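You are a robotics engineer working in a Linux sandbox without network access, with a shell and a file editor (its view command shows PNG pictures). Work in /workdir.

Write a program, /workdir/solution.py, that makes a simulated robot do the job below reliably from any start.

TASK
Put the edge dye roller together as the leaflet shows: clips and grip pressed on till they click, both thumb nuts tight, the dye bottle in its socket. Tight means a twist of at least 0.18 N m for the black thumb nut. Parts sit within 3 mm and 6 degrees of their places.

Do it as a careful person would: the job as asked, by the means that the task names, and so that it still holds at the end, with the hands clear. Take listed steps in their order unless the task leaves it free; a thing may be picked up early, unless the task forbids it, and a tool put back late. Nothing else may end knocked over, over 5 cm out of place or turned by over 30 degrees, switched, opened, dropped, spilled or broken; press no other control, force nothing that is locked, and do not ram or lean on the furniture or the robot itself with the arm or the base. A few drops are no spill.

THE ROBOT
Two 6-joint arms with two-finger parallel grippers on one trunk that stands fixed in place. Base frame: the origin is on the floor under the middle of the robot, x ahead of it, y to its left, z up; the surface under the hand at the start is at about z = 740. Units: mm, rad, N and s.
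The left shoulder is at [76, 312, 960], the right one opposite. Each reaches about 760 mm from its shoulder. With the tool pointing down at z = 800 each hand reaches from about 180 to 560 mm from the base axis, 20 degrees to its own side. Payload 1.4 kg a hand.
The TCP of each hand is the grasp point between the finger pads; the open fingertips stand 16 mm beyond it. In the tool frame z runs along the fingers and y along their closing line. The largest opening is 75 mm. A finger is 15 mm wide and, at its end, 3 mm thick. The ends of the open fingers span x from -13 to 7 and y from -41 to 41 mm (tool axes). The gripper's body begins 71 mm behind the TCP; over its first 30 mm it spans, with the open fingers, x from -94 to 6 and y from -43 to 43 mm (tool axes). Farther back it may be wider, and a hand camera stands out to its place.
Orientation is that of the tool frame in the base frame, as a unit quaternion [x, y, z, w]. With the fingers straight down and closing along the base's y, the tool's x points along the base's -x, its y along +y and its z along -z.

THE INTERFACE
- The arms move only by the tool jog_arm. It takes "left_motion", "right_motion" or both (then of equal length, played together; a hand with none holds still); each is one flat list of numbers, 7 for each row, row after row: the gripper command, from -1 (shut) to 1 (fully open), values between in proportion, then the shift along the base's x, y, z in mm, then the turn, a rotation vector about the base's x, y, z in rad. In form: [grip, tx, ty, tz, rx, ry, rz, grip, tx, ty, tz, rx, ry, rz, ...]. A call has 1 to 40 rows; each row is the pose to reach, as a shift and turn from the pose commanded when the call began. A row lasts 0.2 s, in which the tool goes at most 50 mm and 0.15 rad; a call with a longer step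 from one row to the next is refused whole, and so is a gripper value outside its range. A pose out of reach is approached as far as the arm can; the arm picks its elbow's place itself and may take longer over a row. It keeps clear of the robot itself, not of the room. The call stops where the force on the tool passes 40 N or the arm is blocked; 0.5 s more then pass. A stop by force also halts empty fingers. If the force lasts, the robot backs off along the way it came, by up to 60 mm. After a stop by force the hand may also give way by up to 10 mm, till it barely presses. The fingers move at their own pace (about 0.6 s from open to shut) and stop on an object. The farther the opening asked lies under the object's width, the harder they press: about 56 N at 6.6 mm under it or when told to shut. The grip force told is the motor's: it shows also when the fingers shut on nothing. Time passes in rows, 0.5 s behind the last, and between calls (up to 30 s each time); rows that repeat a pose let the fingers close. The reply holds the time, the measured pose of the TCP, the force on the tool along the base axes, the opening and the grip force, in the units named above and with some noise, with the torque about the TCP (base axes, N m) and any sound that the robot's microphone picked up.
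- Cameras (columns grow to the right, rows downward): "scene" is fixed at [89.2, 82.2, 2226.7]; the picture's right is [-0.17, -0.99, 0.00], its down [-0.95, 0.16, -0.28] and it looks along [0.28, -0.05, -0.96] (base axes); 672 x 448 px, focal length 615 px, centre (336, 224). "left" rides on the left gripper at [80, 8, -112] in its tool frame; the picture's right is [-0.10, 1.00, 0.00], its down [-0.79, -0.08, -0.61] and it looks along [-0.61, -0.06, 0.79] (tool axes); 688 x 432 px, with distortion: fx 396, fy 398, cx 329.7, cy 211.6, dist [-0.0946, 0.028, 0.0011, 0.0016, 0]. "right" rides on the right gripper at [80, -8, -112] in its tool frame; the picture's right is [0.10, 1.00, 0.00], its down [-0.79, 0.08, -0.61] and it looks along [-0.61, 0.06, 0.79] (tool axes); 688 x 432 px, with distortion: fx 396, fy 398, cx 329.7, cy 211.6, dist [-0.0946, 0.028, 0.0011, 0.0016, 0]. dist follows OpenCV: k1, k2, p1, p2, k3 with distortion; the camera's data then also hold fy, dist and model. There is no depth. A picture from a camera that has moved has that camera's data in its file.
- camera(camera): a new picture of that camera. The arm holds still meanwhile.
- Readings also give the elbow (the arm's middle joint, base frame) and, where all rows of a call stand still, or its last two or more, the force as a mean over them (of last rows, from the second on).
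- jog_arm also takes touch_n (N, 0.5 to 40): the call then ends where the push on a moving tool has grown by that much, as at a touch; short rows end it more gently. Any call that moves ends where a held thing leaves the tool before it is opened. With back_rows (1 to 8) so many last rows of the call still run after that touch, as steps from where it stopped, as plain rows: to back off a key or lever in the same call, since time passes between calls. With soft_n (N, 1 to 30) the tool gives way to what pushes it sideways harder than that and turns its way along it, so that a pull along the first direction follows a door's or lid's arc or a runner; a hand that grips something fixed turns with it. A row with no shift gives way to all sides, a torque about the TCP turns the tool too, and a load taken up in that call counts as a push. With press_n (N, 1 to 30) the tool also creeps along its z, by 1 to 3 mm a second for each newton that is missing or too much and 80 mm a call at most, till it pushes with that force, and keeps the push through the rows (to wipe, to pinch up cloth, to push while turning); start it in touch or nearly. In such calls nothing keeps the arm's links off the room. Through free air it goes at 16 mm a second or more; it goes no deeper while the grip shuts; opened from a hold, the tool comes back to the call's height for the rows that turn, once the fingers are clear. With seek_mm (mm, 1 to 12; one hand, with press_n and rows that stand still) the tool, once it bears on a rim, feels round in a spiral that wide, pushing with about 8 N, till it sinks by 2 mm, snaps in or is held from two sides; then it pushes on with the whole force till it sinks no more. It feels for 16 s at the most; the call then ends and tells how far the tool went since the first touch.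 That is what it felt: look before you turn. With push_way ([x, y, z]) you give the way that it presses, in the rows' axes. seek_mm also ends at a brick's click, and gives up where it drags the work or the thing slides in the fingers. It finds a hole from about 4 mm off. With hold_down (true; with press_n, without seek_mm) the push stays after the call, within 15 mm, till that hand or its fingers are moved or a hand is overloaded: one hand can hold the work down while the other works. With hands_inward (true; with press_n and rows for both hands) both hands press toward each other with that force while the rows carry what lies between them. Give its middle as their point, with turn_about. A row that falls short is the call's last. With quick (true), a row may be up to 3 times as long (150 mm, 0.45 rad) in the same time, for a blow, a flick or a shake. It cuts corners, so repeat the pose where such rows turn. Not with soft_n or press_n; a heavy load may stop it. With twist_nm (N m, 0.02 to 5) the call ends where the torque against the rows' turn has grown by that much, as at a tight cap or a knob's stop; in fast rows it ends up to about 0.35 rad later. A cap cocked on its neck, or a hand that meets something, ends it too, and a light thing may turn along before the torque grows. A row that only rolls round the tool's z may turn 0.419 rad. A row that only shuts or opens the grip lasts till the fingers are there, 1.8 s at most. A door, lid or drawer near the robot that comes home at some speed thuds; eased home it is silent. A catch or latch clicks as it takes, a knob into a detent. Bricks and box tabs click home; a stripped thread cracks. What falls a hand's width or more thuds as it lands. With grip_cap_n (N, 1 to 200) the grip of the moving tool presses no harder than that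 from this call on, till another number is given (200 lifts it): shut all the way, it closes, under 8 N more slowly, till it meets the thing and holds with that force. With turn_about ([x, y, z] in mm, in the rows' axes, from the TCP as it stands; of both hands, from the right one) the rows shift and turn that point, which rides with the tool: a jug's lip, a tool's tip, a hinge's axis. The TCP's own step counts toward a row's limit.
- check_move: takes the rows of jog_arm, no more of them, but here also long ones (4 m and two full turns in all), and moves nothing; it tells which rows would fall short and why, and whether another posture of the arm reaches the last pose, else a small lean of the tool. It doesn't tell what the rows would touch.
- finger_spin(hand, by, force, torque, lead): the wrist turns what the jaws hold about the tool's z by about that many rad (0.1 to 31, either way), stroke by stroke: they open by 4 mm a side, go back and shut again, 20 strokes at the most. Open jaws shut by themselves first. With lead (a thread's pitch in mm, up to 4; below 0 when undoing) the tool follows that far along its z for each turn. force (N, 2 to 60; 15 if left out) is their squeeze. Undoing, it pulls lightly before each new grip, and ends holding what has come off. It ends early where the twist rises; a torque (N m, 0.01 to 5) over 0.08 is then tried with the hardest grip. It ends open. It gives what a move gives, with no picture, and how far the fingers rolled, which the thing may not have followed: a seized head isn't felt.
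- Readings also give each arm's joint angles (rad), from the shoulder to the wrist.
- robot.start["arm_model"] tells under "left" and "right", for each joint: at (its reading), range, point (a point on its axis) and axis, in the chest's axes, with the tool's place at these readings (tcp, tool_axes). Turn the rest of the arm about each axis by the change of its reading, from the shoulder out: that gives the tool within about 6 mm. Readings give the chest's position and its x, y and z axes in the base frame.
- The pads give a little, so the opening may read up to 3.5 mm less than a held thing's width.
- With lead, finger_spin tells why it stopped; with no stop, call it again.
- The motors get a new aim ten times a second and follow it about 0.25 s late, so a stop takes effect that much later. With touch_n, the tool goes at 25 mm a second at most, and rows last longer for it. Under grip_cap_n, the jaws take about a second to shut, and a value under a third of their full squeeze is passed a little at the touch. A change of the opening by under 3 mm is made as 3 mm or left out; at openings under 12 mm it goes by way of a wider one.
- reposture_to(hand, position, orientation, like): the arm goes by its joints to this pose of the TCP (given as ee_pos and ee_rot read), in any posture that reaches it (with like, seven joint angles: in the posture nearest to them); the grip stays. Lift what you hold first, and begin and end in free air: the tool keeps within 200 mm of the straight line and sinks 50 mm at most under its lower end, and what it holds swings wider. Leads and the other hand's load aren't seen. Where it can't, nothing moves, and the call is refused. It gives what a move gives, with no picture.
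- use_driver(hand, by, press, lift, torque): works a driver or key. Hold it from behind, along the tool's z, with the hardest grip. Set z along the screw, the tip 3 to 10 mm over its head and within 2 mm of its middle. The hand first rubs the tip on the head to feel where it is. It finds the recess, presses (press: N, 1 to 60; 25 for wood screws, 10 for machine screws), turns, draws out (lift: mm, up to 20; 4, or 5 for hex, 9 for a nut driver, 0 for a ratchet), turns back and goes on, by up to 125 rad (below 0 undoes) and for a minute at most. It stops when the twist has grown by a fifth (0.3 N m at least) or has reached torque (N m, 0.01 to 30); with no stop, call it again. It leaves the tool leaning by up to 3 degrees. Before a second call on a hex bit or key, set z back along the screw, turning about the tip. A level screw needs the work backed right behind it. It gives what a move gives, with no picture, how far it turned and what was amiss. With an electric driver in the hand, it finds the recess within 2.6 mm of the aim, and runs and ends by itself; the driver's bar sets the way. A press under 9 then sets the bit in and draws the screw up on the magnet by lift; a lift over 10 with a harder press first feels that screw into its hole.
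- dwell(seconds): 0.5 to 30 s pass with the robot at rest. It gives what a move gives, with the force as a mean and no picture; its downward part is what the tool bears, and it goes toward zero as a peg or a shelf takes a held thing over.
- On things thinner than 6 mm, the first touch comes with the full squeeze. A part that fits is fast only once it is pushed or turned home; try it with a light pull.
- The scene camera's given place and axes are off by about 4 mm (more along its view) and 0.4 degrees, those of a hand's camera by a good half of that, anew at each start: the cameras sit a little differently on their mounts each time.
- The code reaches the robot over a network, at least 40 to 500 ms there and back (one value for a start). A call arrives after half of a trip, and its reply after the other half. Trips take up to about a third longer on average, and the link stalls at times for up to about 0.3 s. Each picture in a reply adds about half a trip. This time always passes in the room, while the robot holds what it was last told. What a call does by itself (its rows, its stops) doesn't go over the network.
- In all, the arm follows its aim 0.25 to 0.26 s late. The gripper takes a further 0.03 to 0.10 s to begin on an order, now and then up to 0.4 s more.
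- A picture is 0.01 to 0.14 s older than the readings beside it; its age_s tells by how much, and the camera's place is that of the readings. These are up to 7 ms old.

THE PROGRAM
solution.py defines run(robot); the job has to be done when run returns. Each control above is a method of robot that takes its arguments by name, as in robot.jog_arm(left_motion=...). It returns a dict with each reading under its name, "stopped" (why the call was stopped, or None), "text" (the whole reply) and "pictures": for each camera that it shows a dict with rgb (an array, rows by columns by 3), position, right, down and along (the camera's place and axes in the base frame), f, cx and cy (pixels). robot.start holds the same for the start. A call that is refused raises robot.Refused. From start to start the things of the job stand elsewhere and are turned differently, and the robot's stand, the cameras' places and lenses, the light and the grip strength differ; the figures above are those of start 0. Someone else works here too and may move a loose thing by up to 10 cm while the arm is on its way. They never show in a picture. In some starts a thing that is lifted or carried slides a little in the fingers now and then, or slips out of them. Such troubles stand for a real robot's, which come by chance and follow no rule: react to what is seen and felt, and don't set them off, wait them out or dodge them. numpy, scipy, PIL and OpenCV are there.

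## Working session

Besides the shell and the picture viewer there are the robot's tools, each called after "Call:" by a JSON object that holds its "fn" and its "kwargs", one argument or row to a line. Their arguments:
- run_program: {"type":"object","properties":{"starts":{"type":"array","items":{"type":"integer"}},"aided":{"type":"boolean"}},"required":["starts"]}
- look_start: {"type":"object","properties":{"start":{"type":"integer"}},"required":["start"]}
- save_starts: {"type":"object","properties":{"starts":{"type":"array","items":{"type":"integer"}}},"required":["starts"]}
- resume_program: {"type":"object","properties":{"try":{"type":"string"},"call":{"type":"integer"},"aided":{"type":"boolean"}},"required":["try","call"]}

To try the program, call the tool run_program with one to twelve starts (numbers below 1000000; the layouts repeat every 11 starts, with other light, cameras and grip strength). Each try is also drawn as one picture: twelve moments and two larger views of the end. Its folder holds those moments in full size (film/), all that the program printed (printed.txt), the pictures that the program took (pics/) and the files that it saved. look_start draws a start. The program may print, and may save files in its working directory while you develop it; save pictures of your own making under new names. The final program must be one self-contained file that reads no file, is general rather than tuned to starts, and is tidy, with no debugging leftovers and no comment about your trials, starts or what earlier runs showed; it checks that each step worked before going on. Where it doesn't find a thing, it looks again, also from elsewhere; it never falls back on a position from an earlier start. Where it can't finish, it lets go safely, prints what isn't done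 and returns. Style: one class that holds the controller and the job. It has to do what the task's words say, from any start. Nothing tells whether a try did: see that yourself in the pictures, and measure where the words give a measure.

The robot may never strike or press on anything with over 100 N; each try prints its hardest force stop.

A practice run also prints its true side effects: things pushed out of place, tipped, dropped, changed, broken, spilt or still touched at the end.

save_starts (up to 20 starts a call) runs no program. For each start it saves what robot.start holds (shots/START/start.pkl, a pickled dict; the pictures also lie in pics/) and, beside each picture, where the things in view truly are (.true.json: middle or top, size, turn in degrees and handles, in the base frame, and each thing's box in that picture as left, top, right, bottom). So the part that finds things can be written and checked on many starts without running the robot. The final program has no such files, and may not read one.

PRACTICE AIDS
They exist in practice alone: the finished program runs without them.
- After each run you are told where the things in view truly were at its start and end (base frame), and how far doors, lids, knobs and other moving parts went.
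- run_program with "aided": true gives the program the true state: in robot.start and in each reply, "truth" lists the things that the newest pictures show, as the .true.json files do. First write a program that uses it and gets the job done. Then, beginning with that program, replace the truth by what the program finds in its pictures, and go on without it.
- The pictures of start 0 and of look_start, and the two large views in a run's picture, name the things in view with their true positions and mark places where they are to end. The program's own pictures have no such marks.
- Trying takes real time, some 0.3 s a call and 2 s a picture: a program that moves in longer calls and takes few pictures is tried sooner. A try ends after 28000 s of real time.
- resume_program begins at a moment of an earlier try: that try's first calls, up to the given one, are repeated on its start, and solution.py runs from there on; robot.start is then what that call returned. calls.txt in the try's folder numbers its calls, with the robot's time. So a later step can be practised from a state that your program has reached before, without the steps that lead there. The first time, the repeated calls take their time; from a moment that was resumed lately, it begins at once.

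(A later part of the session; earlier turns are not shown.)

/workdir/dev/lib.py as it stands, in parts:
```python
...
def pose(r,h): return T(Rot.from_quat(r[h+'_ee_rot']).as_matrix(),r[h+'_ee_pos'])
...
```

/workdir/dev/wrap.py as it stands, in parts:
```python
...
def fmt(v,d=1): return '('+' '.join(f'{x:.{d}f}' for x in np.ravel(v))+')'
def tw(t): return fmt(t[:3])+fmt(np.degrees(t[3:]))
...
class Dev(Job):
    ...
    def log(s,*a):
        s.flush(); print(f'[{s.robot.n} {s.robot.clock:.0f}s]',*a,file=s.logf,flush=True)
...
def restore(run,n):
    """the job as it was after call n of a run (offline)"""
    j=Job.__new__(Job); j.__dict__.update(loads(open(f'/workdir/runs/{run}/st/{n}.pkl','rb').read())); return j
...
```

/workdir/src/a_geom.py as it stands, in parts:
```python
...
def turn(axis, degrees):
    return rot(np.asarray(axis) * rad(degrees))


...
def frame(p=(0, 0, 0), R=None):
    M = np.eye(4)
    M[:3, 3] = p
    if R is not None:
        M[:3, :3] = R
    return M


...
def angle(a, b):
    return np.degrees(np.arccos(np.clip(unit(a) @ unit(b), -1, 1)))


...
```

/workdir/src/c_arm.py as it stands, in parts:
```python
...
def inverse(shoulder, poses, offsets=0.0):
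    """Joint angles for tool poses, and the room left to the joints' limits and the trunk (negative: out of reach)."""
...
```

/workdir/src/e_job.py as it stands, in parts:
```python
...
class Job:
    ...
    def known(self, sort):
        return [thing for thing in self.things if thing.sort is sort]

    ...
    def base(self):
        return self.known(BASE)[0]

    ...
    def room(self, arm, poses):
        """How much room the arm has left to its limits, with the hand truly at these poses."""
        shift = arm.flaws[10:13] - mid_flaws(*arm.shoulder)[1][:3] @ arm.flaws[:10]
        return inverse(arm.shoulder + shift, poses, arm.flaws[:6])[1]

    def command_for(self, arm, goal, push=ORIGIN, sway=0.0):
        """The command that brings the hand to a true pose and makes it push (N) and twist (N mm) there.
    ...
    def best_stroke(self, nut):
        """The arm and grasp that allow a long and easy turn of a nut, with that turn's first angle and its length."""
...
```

```bash
cd /workdir; cat tmp/t41.py; timeout 100 python3 tmp/t41.py 019_start138 519 528 | cut -c1-260;  timeout 100 python3 tmp/t41.py 019_start138 558 574 | cut -c1-260
```

```text
exec(open('/workdir/dev/wrap.py').read())
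run=sys.argv[1]; lo,hi=map(int,sys.argv[2:4]); f=open(f'/workdir/runs/{run}/mv.pkl','rb')
for _ in range(2000):
    try: n,name,k,r=pickle.load(f)
    except EOFError: break
    if lo<=n<=hi:
        h='left' if 'left_motion' in k else 'right'; j=restore(run,n-1); a=j.arms[h=='right']; m=np.reshape(k[h+'_motion'],(-1,7))
        cmd=[nudged(a.aim,x[1:]) for x in m]; M=lib.pose(r,h); Q,room=inverse(a.shoulder,np.array(cmd))
        print(n,h,len(m),'grip',m[-1,0].round(2),'open',r[h+'_gripper_width'],'gf',r[h+'_gripper_force'],'read-cmd',tw(gap(M,cmd[-1])),'q',fmt(np.delete(r[h+'_joint angles'],2),2),'qcmd',fmt(Q[-1],2),'room',room.min().round(2),'F',fmt(r[h+'_wrist_force']),r.get('heard'))
        if len(sys.argv)>4: print(np.c_[Q,room,np.array(cmd)[:,:3,3]])
519 left 9 grip 0.36 open 51.0 gf 0.1 read-cmd (0.5 -0.8 0.5)(-0.6 -0.4 0.6) q (0.53 1.16 0.64 0.93 2.23 0.85) qcmd (-0.52 1.16 0.64 0.93 0.66 0.84) room 0.09 F (0.0 -0.1 0.5) None
521 left 6 grip 0.36 open 51.0 gf 0.1 read-cmd (-0.7 0.6 -4.0)(-0.6 -0.2 0.6) q (0.52 1.15 0.67 0.91 2.23 0.85) qcmd (-0.52 1.16 0.63 0.93 0.66 0.84) room 0.11 F (-4.2 3.3 -0.5) None
522 left 6 grip 0.36 open 51.0 gf 0.0 read-cmd (-0.5 1.5 -1.7)(-0.4 -0.4 0.6) q (0.52 1.15 0.67 0.91 2.24 0.85) qcmd (-0.53 1.17 0.62 0.94 0.66 0.84) room 0.1 F (2.1 -1.9 0.0) None
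524 left 17 grip -1.0 open 25.9 gf 55.9 read-cmd (-11.7 4.2 -17.6)(2.0 4.0 0.7) q (0.25 1.28 0.46 1.10 0.93 -0.94) qcmd (-0.25 1.25 0.48 1.05 -0.66 -0.95) room 0.03 F (1.3 -0.7 0.2) None
525 left 18 grip -0.01 open 36.6 gf 0.2 read-cmd (-30.0 19.7 -15.8)(4.8 8.4 -1.1) q (0.52 1.16 0.67 1.06 2.22 0.82) qcmd (-0.53 1.17 0.61 0.95 0.66 0.85) room 0.03 F (-6.0 4.1 0.3) None
527 left 17 grip -1.0 open 0.0 gf 42.9 read-cmd (-27.8 19.2 -26.7)(4.4 9.1 2.6) q (0.24 1.27 0.51 1.15 0.95 -0.91) qcmd (-0.25 1.24 0.50 1.03 -0.66 -0.94) room 0.04 F (-11.2 3.9 -2.4) None
528 left 15 grip -1.0 open 0.0 gf 43.3 read-cmd (10.7 -6.1 10.1)(-2.6 -4.3 0.3) q (0.24 1.28 0.30 1.26 0.94 -0.91) qcmd (-0.24 1.24 0.42 1.28 -0.61 -0.92) room -0.13 F (-2.8 0.1 1.1) None
558 left 6 grip 0.36 open 51.0 gf 0.0 read-cmd (0.8 -5.6 1.5)(0.4 -0.4 -0.8) q (0.53 1.18 0.60 0.95 2.23 0.86) qcmd (-0.52 1.17 0.63 0.94 0.65 0.86) room 0.11 F (-2.2 1.8 0.9) None
559 left 6 grip 0.36 open 51.0 gf 0.1 read-cmd (-0.7 -4.6 0.7)(0.5 -0.3 -0.8) q (0.53 1.16 0.64 0.93 2.23 0.86) qcmd (-0.52 1.16 0.65 0.93 0.65 0.87) room 0.13 F (-1.9 1.5 -0.5) None
561 left 6 grip 0.36 open 51.0 gf 0.0 read-cmd (0.1 -5.1 1.8)(0.4 -0.3 -0.6) q (0.53 1.17 0.63 0.94 2.23 0.86) qcmd (-0.52 1.16 0.65 0.93 0.65 0.87) room 0.12 F (-0.2 0.1 0.0) None
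563 left 17 grip -1.0 open 26.6 gf 55.8 read-cmd (2.8 -3.9 6.4)(-0.1 -1.0 -0.3) q (0.24 1.19 0.60 0.96 0.91 -0.93) qcmd (-0.24 1.19 0.62 0.96 -0.66 -0.93) room 0.11 F (0.5 0.8 0.8) None
564 left 18 grip -0.01 open 36.6 gf 0.0 read-cmd (1.0 -4.1 5.1)(0.4 -0.5 -0.6) q (0.53 1.15 0.64 0.93 2.23 0.86) qcmd (-0.52 1.15 0.67 0.92 0.65 0.87) room 0.11 F (-6.3 4.4 -0.9) None
566 left 17 grip -1.0 open 26.2 gf 55.8 read-cmd (5.9 -4.6 10.7)(-1.2 -1.8 -0.0) q (0.24 1.15 0.67 0.91 0.89 -0.92) qcmd (-0.24 1.17 0.67 0.93 -0.67 -0.93) room 0.15 F (-6.7 0.7 1.5) None
567 left 18 grip -0.01 open 37.1 gf 0.1 read-cmd (3.4 -4.7 6.1)(0.1 -1.0 -0.9) q (0.53 1.15 0.66 0.91 2.23 0.85) qcmd (-0.52 1.15 0.68 0.91 0.65 0.87) room 0.15 F (-2.6 1.8 -0.4) None
568 left 17 grip -1.0 open 26.6 gf 55.8 read-cmd (0.0 -7.3 5.4)(-0.8 -0.2 -0.7) q (0.24 1.18 0.63 0.95 0.89 -0.93) qcmd (-0.24 1.17 0.65 0.94 -0.67 -0.93) room 0.13 F (9.6 -1.1 2.2) None
569 left 18 grip -0.01 open 36.6 gf 0.1 read-cmd (2.6 -4.1 4.1)(-0.1 -0.7 -0.9) q (0.53 1.13 0.71 0.88 2.23 0.85) qcmd (-0.52 1.14 0.71 0.89 0.65 0.87) room 0.13 F (-7.5 4.3 -1.2) None
570 left 17 grip -1.0 open 26.2 gf 56.1 read-cmd (-2.5 -3.7 -2.5)(-0.1 0.7 0.0) q (0.24 1.18 0.65 0.94 0.90 -0.92) qcmd (-0.24 1.17 0.65 0.94 -0.67 -0.93) room 0.14 F (-3.1 1.1 0.8) None
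571 left 18 grip -0.01 open 37.1 gf 0.0 read-cmd (1.3 -4.4 5.5)(0.2 -0.9 -1.1) q (0.53 1.13 0.72 0.88 2.23 0.85) qcmd (-0.52 1.14 0.71 0.89 0.65 0.87) room 0.14 F (-3.4 1.6 0.0) None
572 left 17 grip -1.0 open 26.7 gf 56.8 read-cmd (2.6 -3.7 6.1)(-0.4 -0.8 -0.1) q (0.24 1.17 0.64 0.94 0.90 -0.93) qcmd (-0.24 1.17 0.65 0.94 -0.67 -0.93) room 0.14 F (9.7 -0.8 2.3) None
573 left 18 grip -0.01 open 36.6 gf 0.1 read-cmd (1.8 -5.2 5.9)(-0.1 -0.7 -1.0) q (0.53 1.13 0.70 0.89 2.23 0.85) qcmd (-0.52 1.14 0.71 0.89 0.65 0.87) room 0.14 F (-3.9 2.1 -0.5) None
```

```bash
cd /workdir; ls runs | tr '\n' ' ' | tail -c 900; cat > tmp/t42.py <<'E'
exec(open('/workdir/dev/wrap.py').read())
import re
for d in sorted(glob.glob('/workdir/runs/01[89]_*')):
    run=os.path.basename(d); cur=None; out=[]
    for l in open(d+'/log.txt'):
        if ' strokes nut' in l:
            w=l.split(); cur=dict(seat=w[4],arm=w[-4],first=w[-3],sweep=w[-2],lean=w[-1],g=[],n=[]); out.append(cur)
        elif ' stroke nut' in l and cur is not None:
            g=[float(x) for x in re.findall(r'\[([^\[\]]*)\]',l)[-1].split()]; cur['g'].append(g); cur['n'].append(int(l.split()[0][1:]))
    for c in out:
        if float(c['lean'])<20 or not c['g']: continue
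        g=np.array(c['g']); j=restore(run,c['n'][0]); a=j.arms[c['arm']=='right']
        print(run,c['seat'],c['arm'],c['first'],c['sweep'],c['lean'],'n',len(g),'mean',fmt(g.mean(0)),'max',fmt(norm(g,axis=1).max()),'first',fmt(g[0]),'room end',inverse(a.shoulder,a.aim)[1].round(2),'trim',tw(a.trim))
E
timeout 200 python3 tmp/t42.py
```

```text
start10 010_start2 010_start3 010_start4 010_start5 010_start6 010_start7 010_start8 010_start9 011_start0 011_start1 011_start10 011_start6 011_start8 012_start1 012_start10 012_start3 012_start4 012_start7 013_start10 013_start11 013_start3 013_start4 013_start5 013_start7 013_start8 013_start9 014_start0 014_start1 014_start10 014_start2 014_start3 014_start4 014_start5 014_start6 014_start7 014_start8 014_start9 015_start110 015_start111 015_start112 015_start113 015_start114 015_start115 015_start116 015_start117 015_start118 015_start119 015_start120 016_start117 017_start117 018_start121 018_start122 018_start123 018_start124 018_start125 018_start126 018_start127 018_start128 018_start129 018_start130 018_start131 019_start132 019_start133 019_start134 019_start135 019_start136 019_start137 019_start138 019_start139 019_start140 019_start141 019_start142 sim1 sim2 sim3 sim6 sim8 Traceback (most recent call last):
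  File "/workdir/tmp/t42.py", line 13, in <module>
    print(run,c['seat'],c['arm'],c['first'],c['sweep'],c['lean'],'n',len(g),'mean',fmt(g.mean(0)),'max',fmt(norm(g,axis=1).max()),'first',fmt(g[0]),'room end',inverse(a.shoulder,a.aim)[1].round(2),'trim',tw(a.trim))
                                                                                                                                                                                                               ^^^^^^
AttributeError: 'types.SimpleNamespace' object has no attribute 'trim'
```

```bash
cd /workdir; sed -i "s/tw(a.trim))/tw(getattr(a,'trim',np.zeros(6))))/" tmp/t42.py; timeout 200 python3 tmp/t42.py
```

```text
018_start121 1 right 255 90 45.0 n 26 mean (-0.9 1.3 0.2) max (4.0) first (-0.9 -0.4 -1.2) room end 0.44 trim (0.0 0.0 0.0)(0.0 0.0 0.0)
018_start123 1 left 195 75 45.0 n 31 mean (0.3 0.3 -0.0) max (2.6) first (0.4 1.0 -1.1) room end 0.45 trim (0.0 0.0 0.0)(0.0 0.0 0.0)
018_start124 1 right 255 90 45.0 n 26 mean (-0.3 0.7 -0.5) max (3.6) first (-1.3 1.3 0.0) room end 0.28 trim (0.0 0.0 0.0)(0.0 0.0 0.0)
018_start125 1 right 255 90 45.0 n 26 mean (0.0 1.0 -0.3) max (4.4) first (-0.8 1.4 0.8) room end 0.33 trim (0.0 0.0 0.0)(0.0 0.0 0.0)
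018_start126 0 right 285 150 22.5 n 16 mean (-0.3 -0.2 0.0) max (2.6) first (-0.4 -0.6 -2.4) room end 0.25 trim (0.0 0.0 0.0)(0.0 0.0 0.0)
018_start126 1 right 240 75 45.0 n 31 mean (-0.0 0.6 0.0) max (2.6) first (-0.9 0.3 -0.6) room end 0.19 trim (0.0 0.0 0.0)(0.0 0.0 0.0)
018_start128 0 left 225 150 22.5 n 16 mean (0.3 -0.0 -0.1) max (2.1) first (0.2 0.5 -0.3) room end 0.27 trim (0.0 0.0 0.0)(0.0 0.0 0.0)
018_start128 1 left 195 75 45.0 n 31 mean (0.8 0.9 0.4) max (4.5) first (0.5 0.8 -1.3) room end 0.11 trim (0.0 0.0 0.0)(0.0 0.0 0.0)
018_start130 1 left 210 105 37.5 n 23 mean (2.1 0.3 0.6) max (6.2) first (2.5 1.1 1.6) room end 0.26 trim (0.0 0.0 0.0)(0.0 0.0 0.0)
019_start132 1 right 255 90 45.0 n 26 mean (-0.5 0.6 0.6) max (4.3) first (-2.1 1.6 -0.2) room end 0.41 trim (-0.2 0.7 3.1)(0.4 0.2 -0.9)
019_start134 1 left 165 45 45.0 n 51 mean (0.8 1.6 0.1) max (4.2) first (1.1 0.6 0.6) room end 0.42 trim (-0.0 1.1 1.2)(0.5 -0.2 -0.8)
019_start135 1 right 240 75 45.0 n 31 mean (0.3 0.5 0.1) max (2.5) first (0.2 0.6 -0.9) room end 0.26 trim (-0.3 0.3 1.3)(0.2 0.1 -0.3)
019_start136 1 right 255 90 45.0 n 26 mean (0.9 0.6 0.1) max (4.1) first (0.2 0.5 1.1) room end 0.3 trim (0.9 -0.2 2.2)(0.1 0.2 -0.3)
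019_start137 0 right 285 150 30.0 n 16 mean (0.0 -0.3 0.0) max (3.0) first (0.2 -0.7 -0.6) room end 0.27 trim (1.6 1.3 0.7)(0.3 -0.0 -0.2)
019_start137 1 right 240 75 45.0 n 31 mean (-0.1 0.8 0.1) max (3.0) first (-0.8 1.0 -1.2) room end 0.19 trim (0.9 0.5 0.9)(0.3 -0.1 -0.2)
019_start138 1 left 210 105 45.0 n 1 mean (-12.6 4.2 -22.1) max (25.8) first (-12.6 4.2 -22.1) room end 0.03 trim (0.3 -0.7 3.3)(0.4 0.4 -0.7)
019_start138 1 left 210 105 45.0 n 1 mean (-19.3 7.4 -31.5) max (37.7) first (-19.3 7.4 -31.5) room end -0.03 trim (5.0 -2.3 5.0)(1.0 -0.0 -0.4)
019_start138 1 left 210 105 45.0 n 20 mean (-0.8 2.2 -3.2) max (11.8) first (0.9 1.9 -0.8) room end 0.11 trim (-0.2 4.9 -0.4)(-0.5 0.4 0.6)
019_start140 1 right 240 75 37.5 n 31 mean (1.4 1.5 0.6) max (9.6) first (2.0 2.4 1.9) room end 0.15 trim (-1.4 -1.1 1.8)(-0.2 -0.1 0.2)
019_start141 1 left 210 105 37.5 n 23 mean (1.3 -0.4 0.3) max (3.3) first (1.2 1.8 -2.2) room end 0.25 trim (0.3 -0.4 3.2)(-0.4 -0.1 0.0)
```

```bash
cd /workdir; grep -h 'out of reach' runs/019_start*/log.txt runs/018_start*/log.txt | cut -c1-220 | head; cat > tmp/t43.py <<'E'
exec(open('/workdir/dev/wrap.py').read())
for run,n,n2 in (('019_start138',512,523),('019_start140',722,735),('019_start141',579,590),('019_start137',484,495),('019_start135',481,492),('019_start134',546,557),('019_start132',580,591)):
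    j=restore(run,n); nut=[t for t in j.known(NUT) if t.seat==1][0]
    arm,g,first,sweep=j.best_stroke(nut)
    up=frame(nut.pose[:3,3],j.base.pose[:3,:3]); A=np.arange(-15,sweep+16,15)
    path=np.array([up@frame(R=turn(Z,first-a))@g.pose for a in A])
    print(run,arm.name,first,sweep,'lean',angle(g.pose[:3,2],-Z).round(),'tcp',fmt(g.pose[:3,3]),'cost',round(g.cost,2)); print('   plan',fmt(j.room(arm,path),2))
    k=restore(run,n2); a=k.arms[arm.name=='right']; nut=[t for t in k.known(NUT) if t.seat==1][0]; up=frame(nut.pose[:3,3],k.base.pose[:3,:3]); path=np.array([up@frame(R=turn(Z,first-x))@g.pose for x in A])
    q,r=inverse(a.shoulder,np.array([k.command_for(a,p,-Z) for p in path])); print('   cmd ',fmt(r,2),'q3',fmt(q[:,2],2))
E
timeout 300 python3 tmp/t43.py
```

```text
[528 1117s]    !! left hand out of reach, approached as far as the arm can: row 9 (row 9: the arm can't take that pose from this posture; short by 6.0 mm and 0.017 rad)
[549 1157s]    !! left hand out of reach, approached as far as the arm can: row 3 (row 3: the arm can't take that pose from this posture; short by 6.0 mm and 0.017 rad)
[268 609s]    !! left hand out of reach, approached as far as the arm can: row 1 (row 1: the arm is stretched; short by 6.0 mm and 0.017 rad)
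[270 610s]    !! left hand out of reach, approached as far as the arm can: row 2 (row 2: the arm is stretched; short by 4.0 mm and 0.017 rad)
[272 611s]    !! left hand out of reach, approached as far as the arm can: row 2 (row 2: the arm is stretched; short by 3.0 mm and 0.017 rad)
[274 612s]    !! left hand out of reach, approached as far as the arm can: row 2 (row 2: the arm is stretched; short by 4.0 mm and 0.017 rad)
019_start138 left 210 105 lean 45.0 tcp (10.3 0.0 30.0) cost 1.09
   plan (-0.46 0.16 0.62 0.91 1.04 1.04 0.89 0.59 0.13 -0.50)
   cmd  (-0.52 0.10 0.56 0.84 0.98 0.97 0.82 0.51 0.03 -0.62) q3 (0.42 0.61 1.03 1.21 1.30 1.29 1.20 0.99 0.48 0.42)
019_start140 right 240 75 lean 38.0 tcp (4.2 0.0 25.3) cost 0.63
   plan (0.10 0.41 0.60 0.68 0.64 0.48 0.20 -0.20)
   cmd  (0.06 0.38 0.57 0.65 0.61 0.44 0.16 -0.24) q3 (0.54 0.89 1.04 1.09 1.06 0.94 0.68 0.42)
019_start141 left 210 105 lean 38.0 tcp (4.2 0.0 25.3) cost 0.63
   plan (-0.17 0.28 0.62 0.85 0.96 0.96 0.85 0.63 0.28 -0.17)
   cmd  (-0.21 0.25 0.60 0.83 0.95 0.95 0.84 0.61 0.26 -0.19) q3 (0.42 0.78 1.06 1.21 1.28 1.28 1.21 1.07 0.79 0.42)
019_start137 right 240 75 lean 45.0 tcp (10.3 0.0 30.0) cost 1.09
   plan (0.02 0.44 0.70 0.81 0.77 0.57 0.22 -0.30)
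   cmd  (-0.03 0.41 0.67 0.78 0.74 0.54 0.18 -0.35) q3 (0.42 0.92 1.11 1.18 1.15 1.02 0.71 0.42)
019_start135 right 240 75 lean 45.0 tcp (10.3 0.0 30.0) cost 1.09
   plan (0.10 0.52 0.78 0.88 0.84 0.65 0.31 -0.21)
   cmd  (0.08 0.49 0.75 0.85 0.81 0.62 0.27 -0.24) q3 (0.57 0.98 1.16 1.22 1.19 1.07 0.80 0.42)
019_start134 left 165 45 lean 45.0 tcp (8.8 0.0 28.5) cost 0.84
   plan (0.61 0.80 0.84 0.73 0.47 0.05)
   cmd  (0.61 0.79 0.82 0.70 0.43 -0.01) q3 (1.06 1.18 1.20 1.12 0.93 0.42)
019_start132 right 255 90 lean 45.0 tcp (10.3 0.0 30.0) cost 1.09
   plan (-0.26 0.31 0.71 0.96 1.05 1.00 0.80 0.45 -0.07)
   cmd  (-0.27 0.31 0.72 0.96 1.05 0.99 0.78 0.41 -0.14) q3 (0.42 0.83 1.14 1.28 1.33 1.30 1.18 0.92 0.42)
```

```bash
cd /workdir; timeout 100 python3 tmp/t41.py 019_start138 510 518 | cut -c1-110; timeout 100 python3 tmp/t41.py 019_start138 528 557 | cut -c1-110; timeout 100 python3 tmp/t41.py 019_start138 528 528 v | tail -15 | cut -c1-140; grep -l 'out of reach' runs/018_start*/log.txt
```

```text
510 left 3 grip 0.37 open 51.2 gf 0.1 read-cmd (1.0 -1.1 -1.0)(-0.7 0.1 0.7) q (0.35 0.69 1.38 0.34 1.45 -0.14
511 left 1 grip 1.0 open 75.0 gf 0.1 read-cmd (-1.6 -1.5 -3.2)(-0.5 0.3 0.7) q (0.36 0.68 1.39 0.34 1.45 -0.14
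513 left 11 grip 1.0 open 75.0 gf 0.1 read-cmd (0.1 1.1 1.0)(-0.9 -0.3 0.3) q (0.57 1.03 0.66 1.06 2.25 0.91) 
515 left 4 grip 0.36 open 51.0 gf 0.2 read-cmd (0.9 -0.9 6.1)(-0.8 -1.3 0.8) q (0.53 1.13 0.64 0.95 2.25 0.86)
516 left 6 grip 0.36 open 51.0 gf 0.1 read-cmd (-0.6 0.1 -2.7)(-0.3 -0.3 0.7) q (0.53 1.14 0.64 0.95 2.25 0.86
517 left 6 grip 0.36 open 51.0 gf 0.1 read-cmd (-0.8 -0.5 -3.0)(-0.4 -0.3 0.7) q (0.53 1.15 0.61 0.97 2.24 0.8
528 left 15 grip -1.0 open 0.0 gf 43.3 read-cmd (10.7 -6.1 10.1)(-2.6 -4.3 0.3) q (0.24 1.28 0.30 1.26 0.94 -0
529 left 20 grip 1.0 open 75.0 gf 0.1 read-cmd (-5.4 3.1 -16.1)(-2.2 0.8 0.3) q (0.57 1.00 0.76 1.01 2.21 0.92
531 left 4 grip 0.36 open 51.0 gf 0.1 read-cmd (-5.8 1.0 -7.4)(-2.0 -0.3 0.7) q (0.53 1.09 0.74 0.89 2.21 0.87
532 left 6 grip 0.36 open 51.0 gf 0.1 read-cmd (-5.6 2.6 -13.4)(-2.2 -0.0 0.4) q (0.52 1.08 0.77 0.87 2.20 0.8
533 left 6 grip 0.36 open 51.0 gf 0.1 read-cmd (-5.6 2.6 -11.9)(-2.4 -0.1 0.4) q (0.52 1.12 0.69 0.92 2.21 0.8
535 left 9 grip 0.36 open 51.0 gf 0.0 read-cmd (-5.6 1.2 -14.0)(-2.0 0.3 0.4) q (0.52 1.16 0.69 0.89 2.21 0.86
537 left 6 grip 0.36 open 51.0 gf 0.1 read-cmd (-5.3 2.9 -14.7)(-2.2 0.4 0.5) q (0.52 1.15 0.70 0.88 2.21 0.86
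538 left 6 grip 0.36 open 51.0 gf 0.1 read-cmd (-4.5 2.2 -9.7)(-2.1 -0.0 0.3) q (0.52 1.14 0.70 0.88 2.22 0.86
540 left 6 grip 0.36 open 51.0 gf 0.1 read-cmd (-4.3 2.6 -11.7)(-2.1 -0.1 0.6) q (0.52 1.15 0.70 0.88 2.22 0.8
541 left 6 grip 0.36 open 51.0 gf 0.1 read-cmd (-5.5 2.3 -12.9)(-2.2 0.2 0.5) q (0.52 1.15 0.71 0.88 2.21 0.86
543 left 6 grip 0.36 open 51.0 gf 0.0 read-cmd (-4.9 2.1 -10.9)(-2.4 -0.1 0.4) q (0.52 1.14 0.71 0.87 2.21 0.8
544 left 6 grip 0.36 open 51.0 gf 0.0 read-cmd (-6.4 2.7 -14.7)(-2.2 0.2 0.4) q (0.52 1.14 0.72 0.87 2.21 0.86
545 left 17 grip -1.0 open 26.9 gf 56.2 read-cmd (-22.7 9.2 -28.0)(3.8 6.3 -0.0) q (0.26 1.37 0.31 1.22 0.96 -
546 left 18 grip -0.01 open 36.3 gf 0.1 read-cmd (-33.5 20.6 -16.4)(3.3 7.4 -1.3) q (0.52 1.12 0.75 0.99 2.22 
548 left 17 grip -1.0 open 0.0 gf 39.7 read-cmd (-35.4 22.9 -33.2)(5.0 11.1 2.1) q (0.24 1.35 0.36 1.25 0.97 -
549 left 17 grip -1.0 open 0.0 gf 39.0 read-cmd (17.8 -8.7 -16.7)(-4.0 -6.4 -0.2) q (0.25 1.34 0.30 1.20 0.95 
550 left 22 grip 1.0 open 75.0 gf 0.0 read-cmd (1.2 -4.3 4.8)(-0.2 -0.8 -0.9) q (0.59 1.12 0.45 1.18 2.27 0.90
552 left 4 grip 0.36 open 51.0 gf 0.1 read-cmd (-0.2 -4.2 4.5)(0.4 -0.8 -0.7) q (0.54 1.17 0.55 0.97 2.26 0.84
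553 left 9 grip 0.36 open 51.0 gf 0.0 read-cmd (2.4 -6.8 11.3)(-0.3 -1.8 -0.8) q (0.54 1.29 0.28 1.13 2.25 0.8
554 left 9 grip 0.36 open 51.0 gf 0.0 read-cmd (-1.2 -3.9 -1.9)(0.9 0.1 -0.8) q (0.53 1.21 0.51 1.03 2.24 0.85
556 left 7 grip 0.36 open 51.0 gf 0.0 read-cmd (-0.7 -5.7 -0.0)(0.4 -0.4 -0.7) q (0.53 1.18 0.60 0.95 2.23 0.8
[[ -0.25   1.26   0.46   1.06  -0.65  -0.95   0.01 602.64  84.34 841.38]
 [ -0.25   1.24   0.46   1.1   -0.66  -0.93   0.02 595.69  89.7  848.1 ]
 [ -0.25   1.27   0.42   1.11  -0.64  -0.95  -0.01 598.02  87.41 843.18]
 [ -0.24   1.26   0.42   1.16  -0.65  -0.93  -0.01 591.07  92.77 849.9 ]
 [ -0.25   1.27   0.42   1.15  -0.63  -0.94  -0.04 593.4   90.48 844.98]
 [ -0.24   1.25   0.42   1.19  -0.64  -0.93  -0.04 586.45  95.84 851.7 ]
 [ -0.25   1.26   0.42   1.18  -0.63  -0.94  -0.06 588.78  93.56 846.78]
 [ -0.24   1.25   0.42   1.23  -0.63  -0.92  -0.07 581.83  98.92 853.51]
 [ -0.25   1.25   0.42   1.22  -0.62  -0.94  -0.09 584.16  96.63 848.58]
 [ -0.24   1.24   0.42   1.26  -0.63  -0.92  -0.1  577.21 101.99 855.31]
 [ -0.25   1.25   0.42   1.25  -0.61  -0.93  -0.12 579.54  99.71 850.38]
 [ -0.24   1.24   0.42   1.29  -0.62  -0.92  -0.12 572.59 105.06 857.11]
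 [ -0.25   1.24   0.42   1.27  -0.61  -0.93  -0.13 576.46 101.88 852.25]
 [ -0.24   1.24   0.42   1.28  -0.61  -0.92  -0.13 574.14 103.79 855.16]
 [ -0.24   1.24   0.42   1.28  -0.61  -0.92  -0.13 574.91 103.15 854.19]]
runs/018_start129/log.txt
```

```bash
cd /workdir; grep -v '^       pic' runs/019_start140/log.txt | grep 'wiper' | cut -c1-150 | head -70; grep -h ' in wiper' runs/01[589]_start*/log.txt | cut -c1-80 | awk '{print $6,$7,$8,$9,$10,$11}' | tr '\n' ';'
```

```text
[198 428s] == fit the wiper
[198 428s] PICK wiper (545.1 239.9 748.9)(15.7 0.0 0.2) left seat 0 cost 8.3 w 27 skew (0 0 0) z (0.68 0.19 -0.71) x (-0.68 -0.19 -0.71) -> z (0.70 0.
[221 472s] lined up wiper 0 (-1.3 0.0 21.7)(0.1 -0.0 -0.1) 2 F (-0.1 -0.3 -1.0) lag (-1.3 -0.3 -0.2)
[222 475s] lower wiper 0 (1.6 -0.1 18.2)(-0.2 -0.1 0.1) F (-1.3 0.6 0.2) lag (1.4 -0.2 1.5)
[223 477s] lower wiper 0 (0.8 0.5 16.0)(0.1 -0.1 -0.0) F (-0.1 -1.4 0.3) lag (0.6 0.4 2.8)
[224 479s] lower wiper 0 (0.1 -0.2 15.4)(0.1 -0.1 -0.1) F (0.7 -1.9 1.2) lag (-0.1 -0.3 4.4)
[225 483s] peck wiper 0 (0.4 1.6 14.2)(0.2 0.4 0.2) [1.5 0.  0. ] 2.0 F (-4.7 3.2 2.1) lag (6.8 -3.7 14.6)
[226 487s] peck wiper 0 (-0.3 1.6 14.0)(0.1 0.0 -0.0) [-1.  -0.7  0. ] 2.0 F (-4.4 3.7 1.9) lag (8.4 -3.2 15.7)
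[227 491s] peck wiper 0 (3.1 -0.8 15.4)(0.2 -0.3 0.5) [ 2.  -1.3  0. ] 2.0 F (-0.4 -0.4 2.0) lag (8.7 -4.7 17.2)
[228 495s] peck wiper 0 (-1.3 -0.5 14.3)(-0.1 -0.1 0.2) [-2.4 -1.   0. ] 2.0 F (1.9 -4.1 2.2) lag (8.7 -4.7 16.0)
[229 499s] peck wiper 0 (-0.5 -0.8 14.0)(0.3 0.0 -0.4) [ 0.8 -0.8  0. ] 2.0 F (-4.7 4.5 2.7) lag (6.5 -5.4 15.8)
[230 503s] peck wiper 0 (2.7 -0.4 15.4)(0.3 -0.1 0.3) [ 2.1 -0.5  0. ] 2.0 F (0.8 -1.8 2.7) lag (8.2 -5.2 17.2)
[231 507s] peck wiper 0 (-1.8 -0.6 13.6)(-0.3 -0.1 0.2) [-3.1 -0.3  0. ] 2.0 F (-3.9 4.9 1.7) lag (8.9 -5.4 15.3)
[232 511s] peck wiper 0 (0.3 0.8 14.3)(0.4 0.2 -0.4) [ 1. -0.  0.] 2.0 F (-1.6 0.8 3.1) lag (7.3 -4.6 16.5)
[233 514s] peck wiper 0 (-1.5 -1.5 13.0)(-0.6 -0.5 0.8) [-3.6 -0.4  0. ] 2.0 F (-0.2 0.5 1.5) lag (9.5 -6.0 14.9)
[234 518s] peck wiper 0 (-2.1 -0.6 14.3)(-0.4 -0.3 0.3) [-4.3  0.2  0. ] 2.0 F (0.1 0.1 2.5) lag (9.8 -5.9 16.9)
[235 522s] peck wiper 0 (-3.1 -0.4 14.8)(-0.4 -0.3 -0.3) [-4.9  0.5  0. ] 2.0 F (0.1 -0.4 2.2) lag (9.3 -5.9 17.4)
[236 526s] peck wiper 0 (-0.4 -0.2 13.0)(-0.4 -0.1 0.5) [0.  0.6 0. ] 2.0 F (-0.2 -0.1 1.2) lag (7.3 -5.7 15.8)
[237 530s] peck wiper 0 (0.4 0.9 12.7)(-0.4 0.2 0.5) [0.8 0.7 0. ] 2.0 F (-5.6 3.6 1.9) lag (7.5 -4.9 15.5)
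[238 534s] peck wiper 0 (0.4 0.5 13.1)(-0.3 0.3 0.3) [1.7 0.4 0. ] 2.0 F (-2.3 0.0 2.5) lag (6.7 -5.1 16.3)
[243 544s] lined up wiper 0 (-0.9 0.9 21.8)(0.1 0.4 0.3) 0 F (-3.1 3.2 -0.2) lag (-1.0 0.4 -0.0)
[244 546s] lower wiper 0 (1.8 -1.1 20.7)(-0.2 -0.4 -0.0) F (-0.5 0.6 0.5) lag (1.5 -1.1 3.8)
[245 550s] peck wiper 0 (-4.4 1.9 15.9)(0.5 0.9 -0.2) [-0.5  0.   0. ] 2.0 F (-1.7 1.4 0.9) lag (4.4 -3.6 11.5)
[246 554s] lower wiper 0 (-2.1 0.4 15.3)(-0.4 -0.6 0.1) F (-0.4 -0.2 -0.6) lag (1.8 -1.4 4.4)
[247 558s] peck wiper 0 (1.1 -0.3 15.7)(0.3 0.1 0.4) [ 1.6 -0.8  0. ] 2.0 F (0.5 -1.5 1.9) lag (7.4 -5.0 16.6)
[248 562s] peck wiper 0 (1.1 -0.6 15.7)(0.3 0.0 -0.1) [ 0.6 -0.6  0. ] 2.0 F (-1.5 0.1 1.6) lag (8.3 -5.4 16.6)
[249 566s] peck wiper 0 (-0.5 0.5 15.3)(0.6 0.1 -0.7) [ 0.  -0.4  0. ] 2.0 F (-0.7 0.0 1.2) lag (7.4 -4.7 16.2)
[250 570s] peck wiper 0 (-2.8 -1.1 15.4)(-0.2 -0.1 0.5) [-3.  -0.6  0. ] 2.0 F (0.1 -0.3 1.9) lag (7.9 -5.6 16.1)
[251 574s] peck wiper 0 (3.1 0.6 15.4)(0.4 0.2 -0.1) [ 4.3 -0.7  0. ] 2.0 F (-2.9 2.9 2.4) lag (6.8 -4.2 16.4)
[252 578s] peck wiper 0 (-3.8 -0.0 15.5)(-0.1 0.0 -0.4) [-3.9 -0.1  0. ] 2.0 F (-1.0 0.4 1.8) lag (7.9 -5.2 16.2)
[253 582s] peck wiper 0 (3.9 0.1 15.9)(0.4 0.3 0.3) [ 4.9 -0.9  0. ] 2.0 F (2.4 -2.4 1.6) lag (7.0 -4.3 16.9)
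[254 586s] peck wiper 0 (-0.1 -0.0 15.6)(0.4 0.1 -0.0) [-0.4 -0.7  0. ] 2.0 F (0.2 -0.5 2.0) lag (8.2 -4.8 16.5)
[255 590s] peck wiper 0 (-4.8 0.8 15.5)(0.2 0.1 -0.4) [-5.2 -0.2  0. ] 2.0 F (0.0 0.6 0.9) lag (8.3 -4.5 16.2)
[256 594s] peck wiper 0 (5.9 -2.5 15.7)(0.5 0.1 0.3) [ 5.5 -1.3  0. ] 2.0 F (0.5 -0.7 1.8) lag (8.2 -6.7 16.8)
[257 598s] peck wiper 0 (-2.7 0.7 15.5)(-0.2 0.1 0.1) [-1.6  0.   0. ] 2.0 F (-0.5 1.1 0.9) lag (6.8 -4.5 16.3)
[258 602s] peck wiper 0 (4.8 -0.2 15.2)(0.4 0.2 -0.6) [ 5.4 -0.7  0. ] 2.0 F (-0.1 -0.4 2.5) lag (7.4 -4.9 16.3)
[259 606s] MISHAP the wiper does not go in
[259 606s] == put the wiper down
[272 633s] == find the wiper
[274 636s] recognise wiper (307 -49 752) 50 0.69 (306.8 -50.5 739.5)(86.9 0.0 0.0) 
       wiper:0.69(1.3 -2.4 0.0)3.2
[276 639s] FOUND wiper (306.8 -50.3 739.6)(86.8 0.1 0.1)
[276 639s] == fit the wiper
[276 639s] PICK wiper (306.8 -50.3 739.6)(86.8 0.1 0.1) right seat 0 cost 6.2 w 27 skew (0 0 0) z (0.03 0.50 -0.87) x (-0.05 -0.87 -0.50) -> z (0.50 0
[297 684s] lined up wiper 0 (-0.9 -0.3 22.5)(-0.1 0.3 0.0) 1 F (-2.5 -2.5 -1.3) lag (-0.4 -0.4 0.1)
[298 687s] lower wiper 0 (0.3 0.6 18.4)(0.2 0.1 -0.1) F (-2.4 -2.6 -0.2) lag (0.4 0.6 1.1)
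[299 689s] lower wiper 0 (-0.1 0.3 14.1)(0.0 -0.1 0.0) F (-0.6 -0.7 0.1) lag (-0.2 0.4 0.8)
[300 691s] lower wiper 0 (0.0 0.4 13.6)(-0.1 -0.2 0.0) F (-1.2 -1.6 -0.4) lag (-0.2 0.5 4.5)
[301 695s] peck wiper 0 (-1.3 -1.4 8.8)(-0.2 0.1 -0.3) [-1.5  0.   0. ] 2.0 F (-0.7 0.0 0.0) lag (7.8 2.6 7.2)
[302 697s] lower wiper 0 (-1.2 -1.0 3.4)(-0.0 -0.1 -0.1) F (-1.2 -0.6 0.3) lag (1.5 1.3 2.0)
[303 700s] lower wiper 0 (-1.1 -1.3 -0.7)(0.1 -0.1 -0.1) F (-0.6 -0.3 0.1) lag (1.7 0.8 3.3)
[304 702s] lower wiper 0 (-1.0 -1.1 -1.5)(-0.1 -0.2 0.1) F (-4.2 -2.5 2.0) lag (1.7 1.1 6.5)
[305 705s] in wiper 0 (-1.1 -2.1 -1.3)(-0.1 0.0 -0.3) 2 F (-4.8 -2.5 0.5) lag (1.8 0.1 3.1)
[320 733s] released wiper 0 (-0.5 0.4 0.3)(-0.1 0.1 -0.1) 0.56 0.57 [-0.2  0.4 -0. ]
       wiper:0.57(-0.0 0.4 -0.0)0.1
[425 948s] == centre the wiper
[429 957s] centre wiper 0 (0.1 0.0 -0.1)(0.0 0.2 -0.1) 0.36 1.82
(0.2 4.0 4.0)(-0.1 -0.1 0.1) 2;(1.6 1.7 -1.7)(0.1 -0.1 0.1) 0;(1.7 -0.5 1.1)(0.3 0.1 -0.0) 0;(1.1 2.2 0.0)(-0.1 -0.2 0.2) 2;(1.4 0.8 -0.3)(-0.2 -0.2 0.0) 0;(1.8 0.2 0.8)(0.0 -0.1 -0.1) 0;(1.9 -0.8 3.3)(0.1 0.0 -0.3) 0;(1.9 2.0 2.7)(0.0 -0.0 0.2) 4;(2.3 0.1 1.8)(0.1 -0.0 -0.0) 0;(1.6 0.2 -1.4)(-0.1 0.1 0.0) 0;(0.3 3.6 0.7)(0.1 -0.1 -0.0) 2;(0.3 0.6 -0.1)(-0.1 -0.1 -0.2) 0;(1.4 0.2 -0.0)(0.3 0.3 0.1) 3;(-0.3 2.3 0.9)(-0.0 0.1 0.3) 4;(1.4 0.7 0.2)(0.2 0.0 0.1) 2;(-0.0 1.9 0.8)(-0.0 -0.1 0.1) 2;(0.8 -1.1 0.3)(0.1 0.2 -0.1) 0;(0.9 -0.6 0.4)(-0.0 -0.2 -0.0) 0;(1.7 0.9 -0.7)(0.1 -0.1 -0.1) 0;(1.1 1.3 -0.6)(0.1 0.2 0.1) 0;(0.3 0.5 0.7)(0.1 0.1 0.1) 0;(-0.5 1.3 -0.1)(0.1 -0.2 0.1) 0;(0.3 0.2 -1.4)(0.2 -0.0 -0.0) 0;(-0.1 0.7 0.1)(0.0 -0.1 -0.0) 0;(-0.5 -1.6 -0.1)(0.2 -0.1 0.1) 0;(0.2 1.9 -0.3)(0.1 -0.2 0.1) 2;(-0.6 0.8 1.0)(0.2 -0.0 0.1) 2;(1.3 0.6 0.1)(0.1 -0.3 -0.0) 0;(-1.1 -2.1 -1.3)(-0.1 0.0 -0.3) 2;(0.9 0.7 -0.8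)(0.2 -0.2 -0.0) 0;(0.8 0.2 -0.7)(0.3 0.1 0.0) 0;
```

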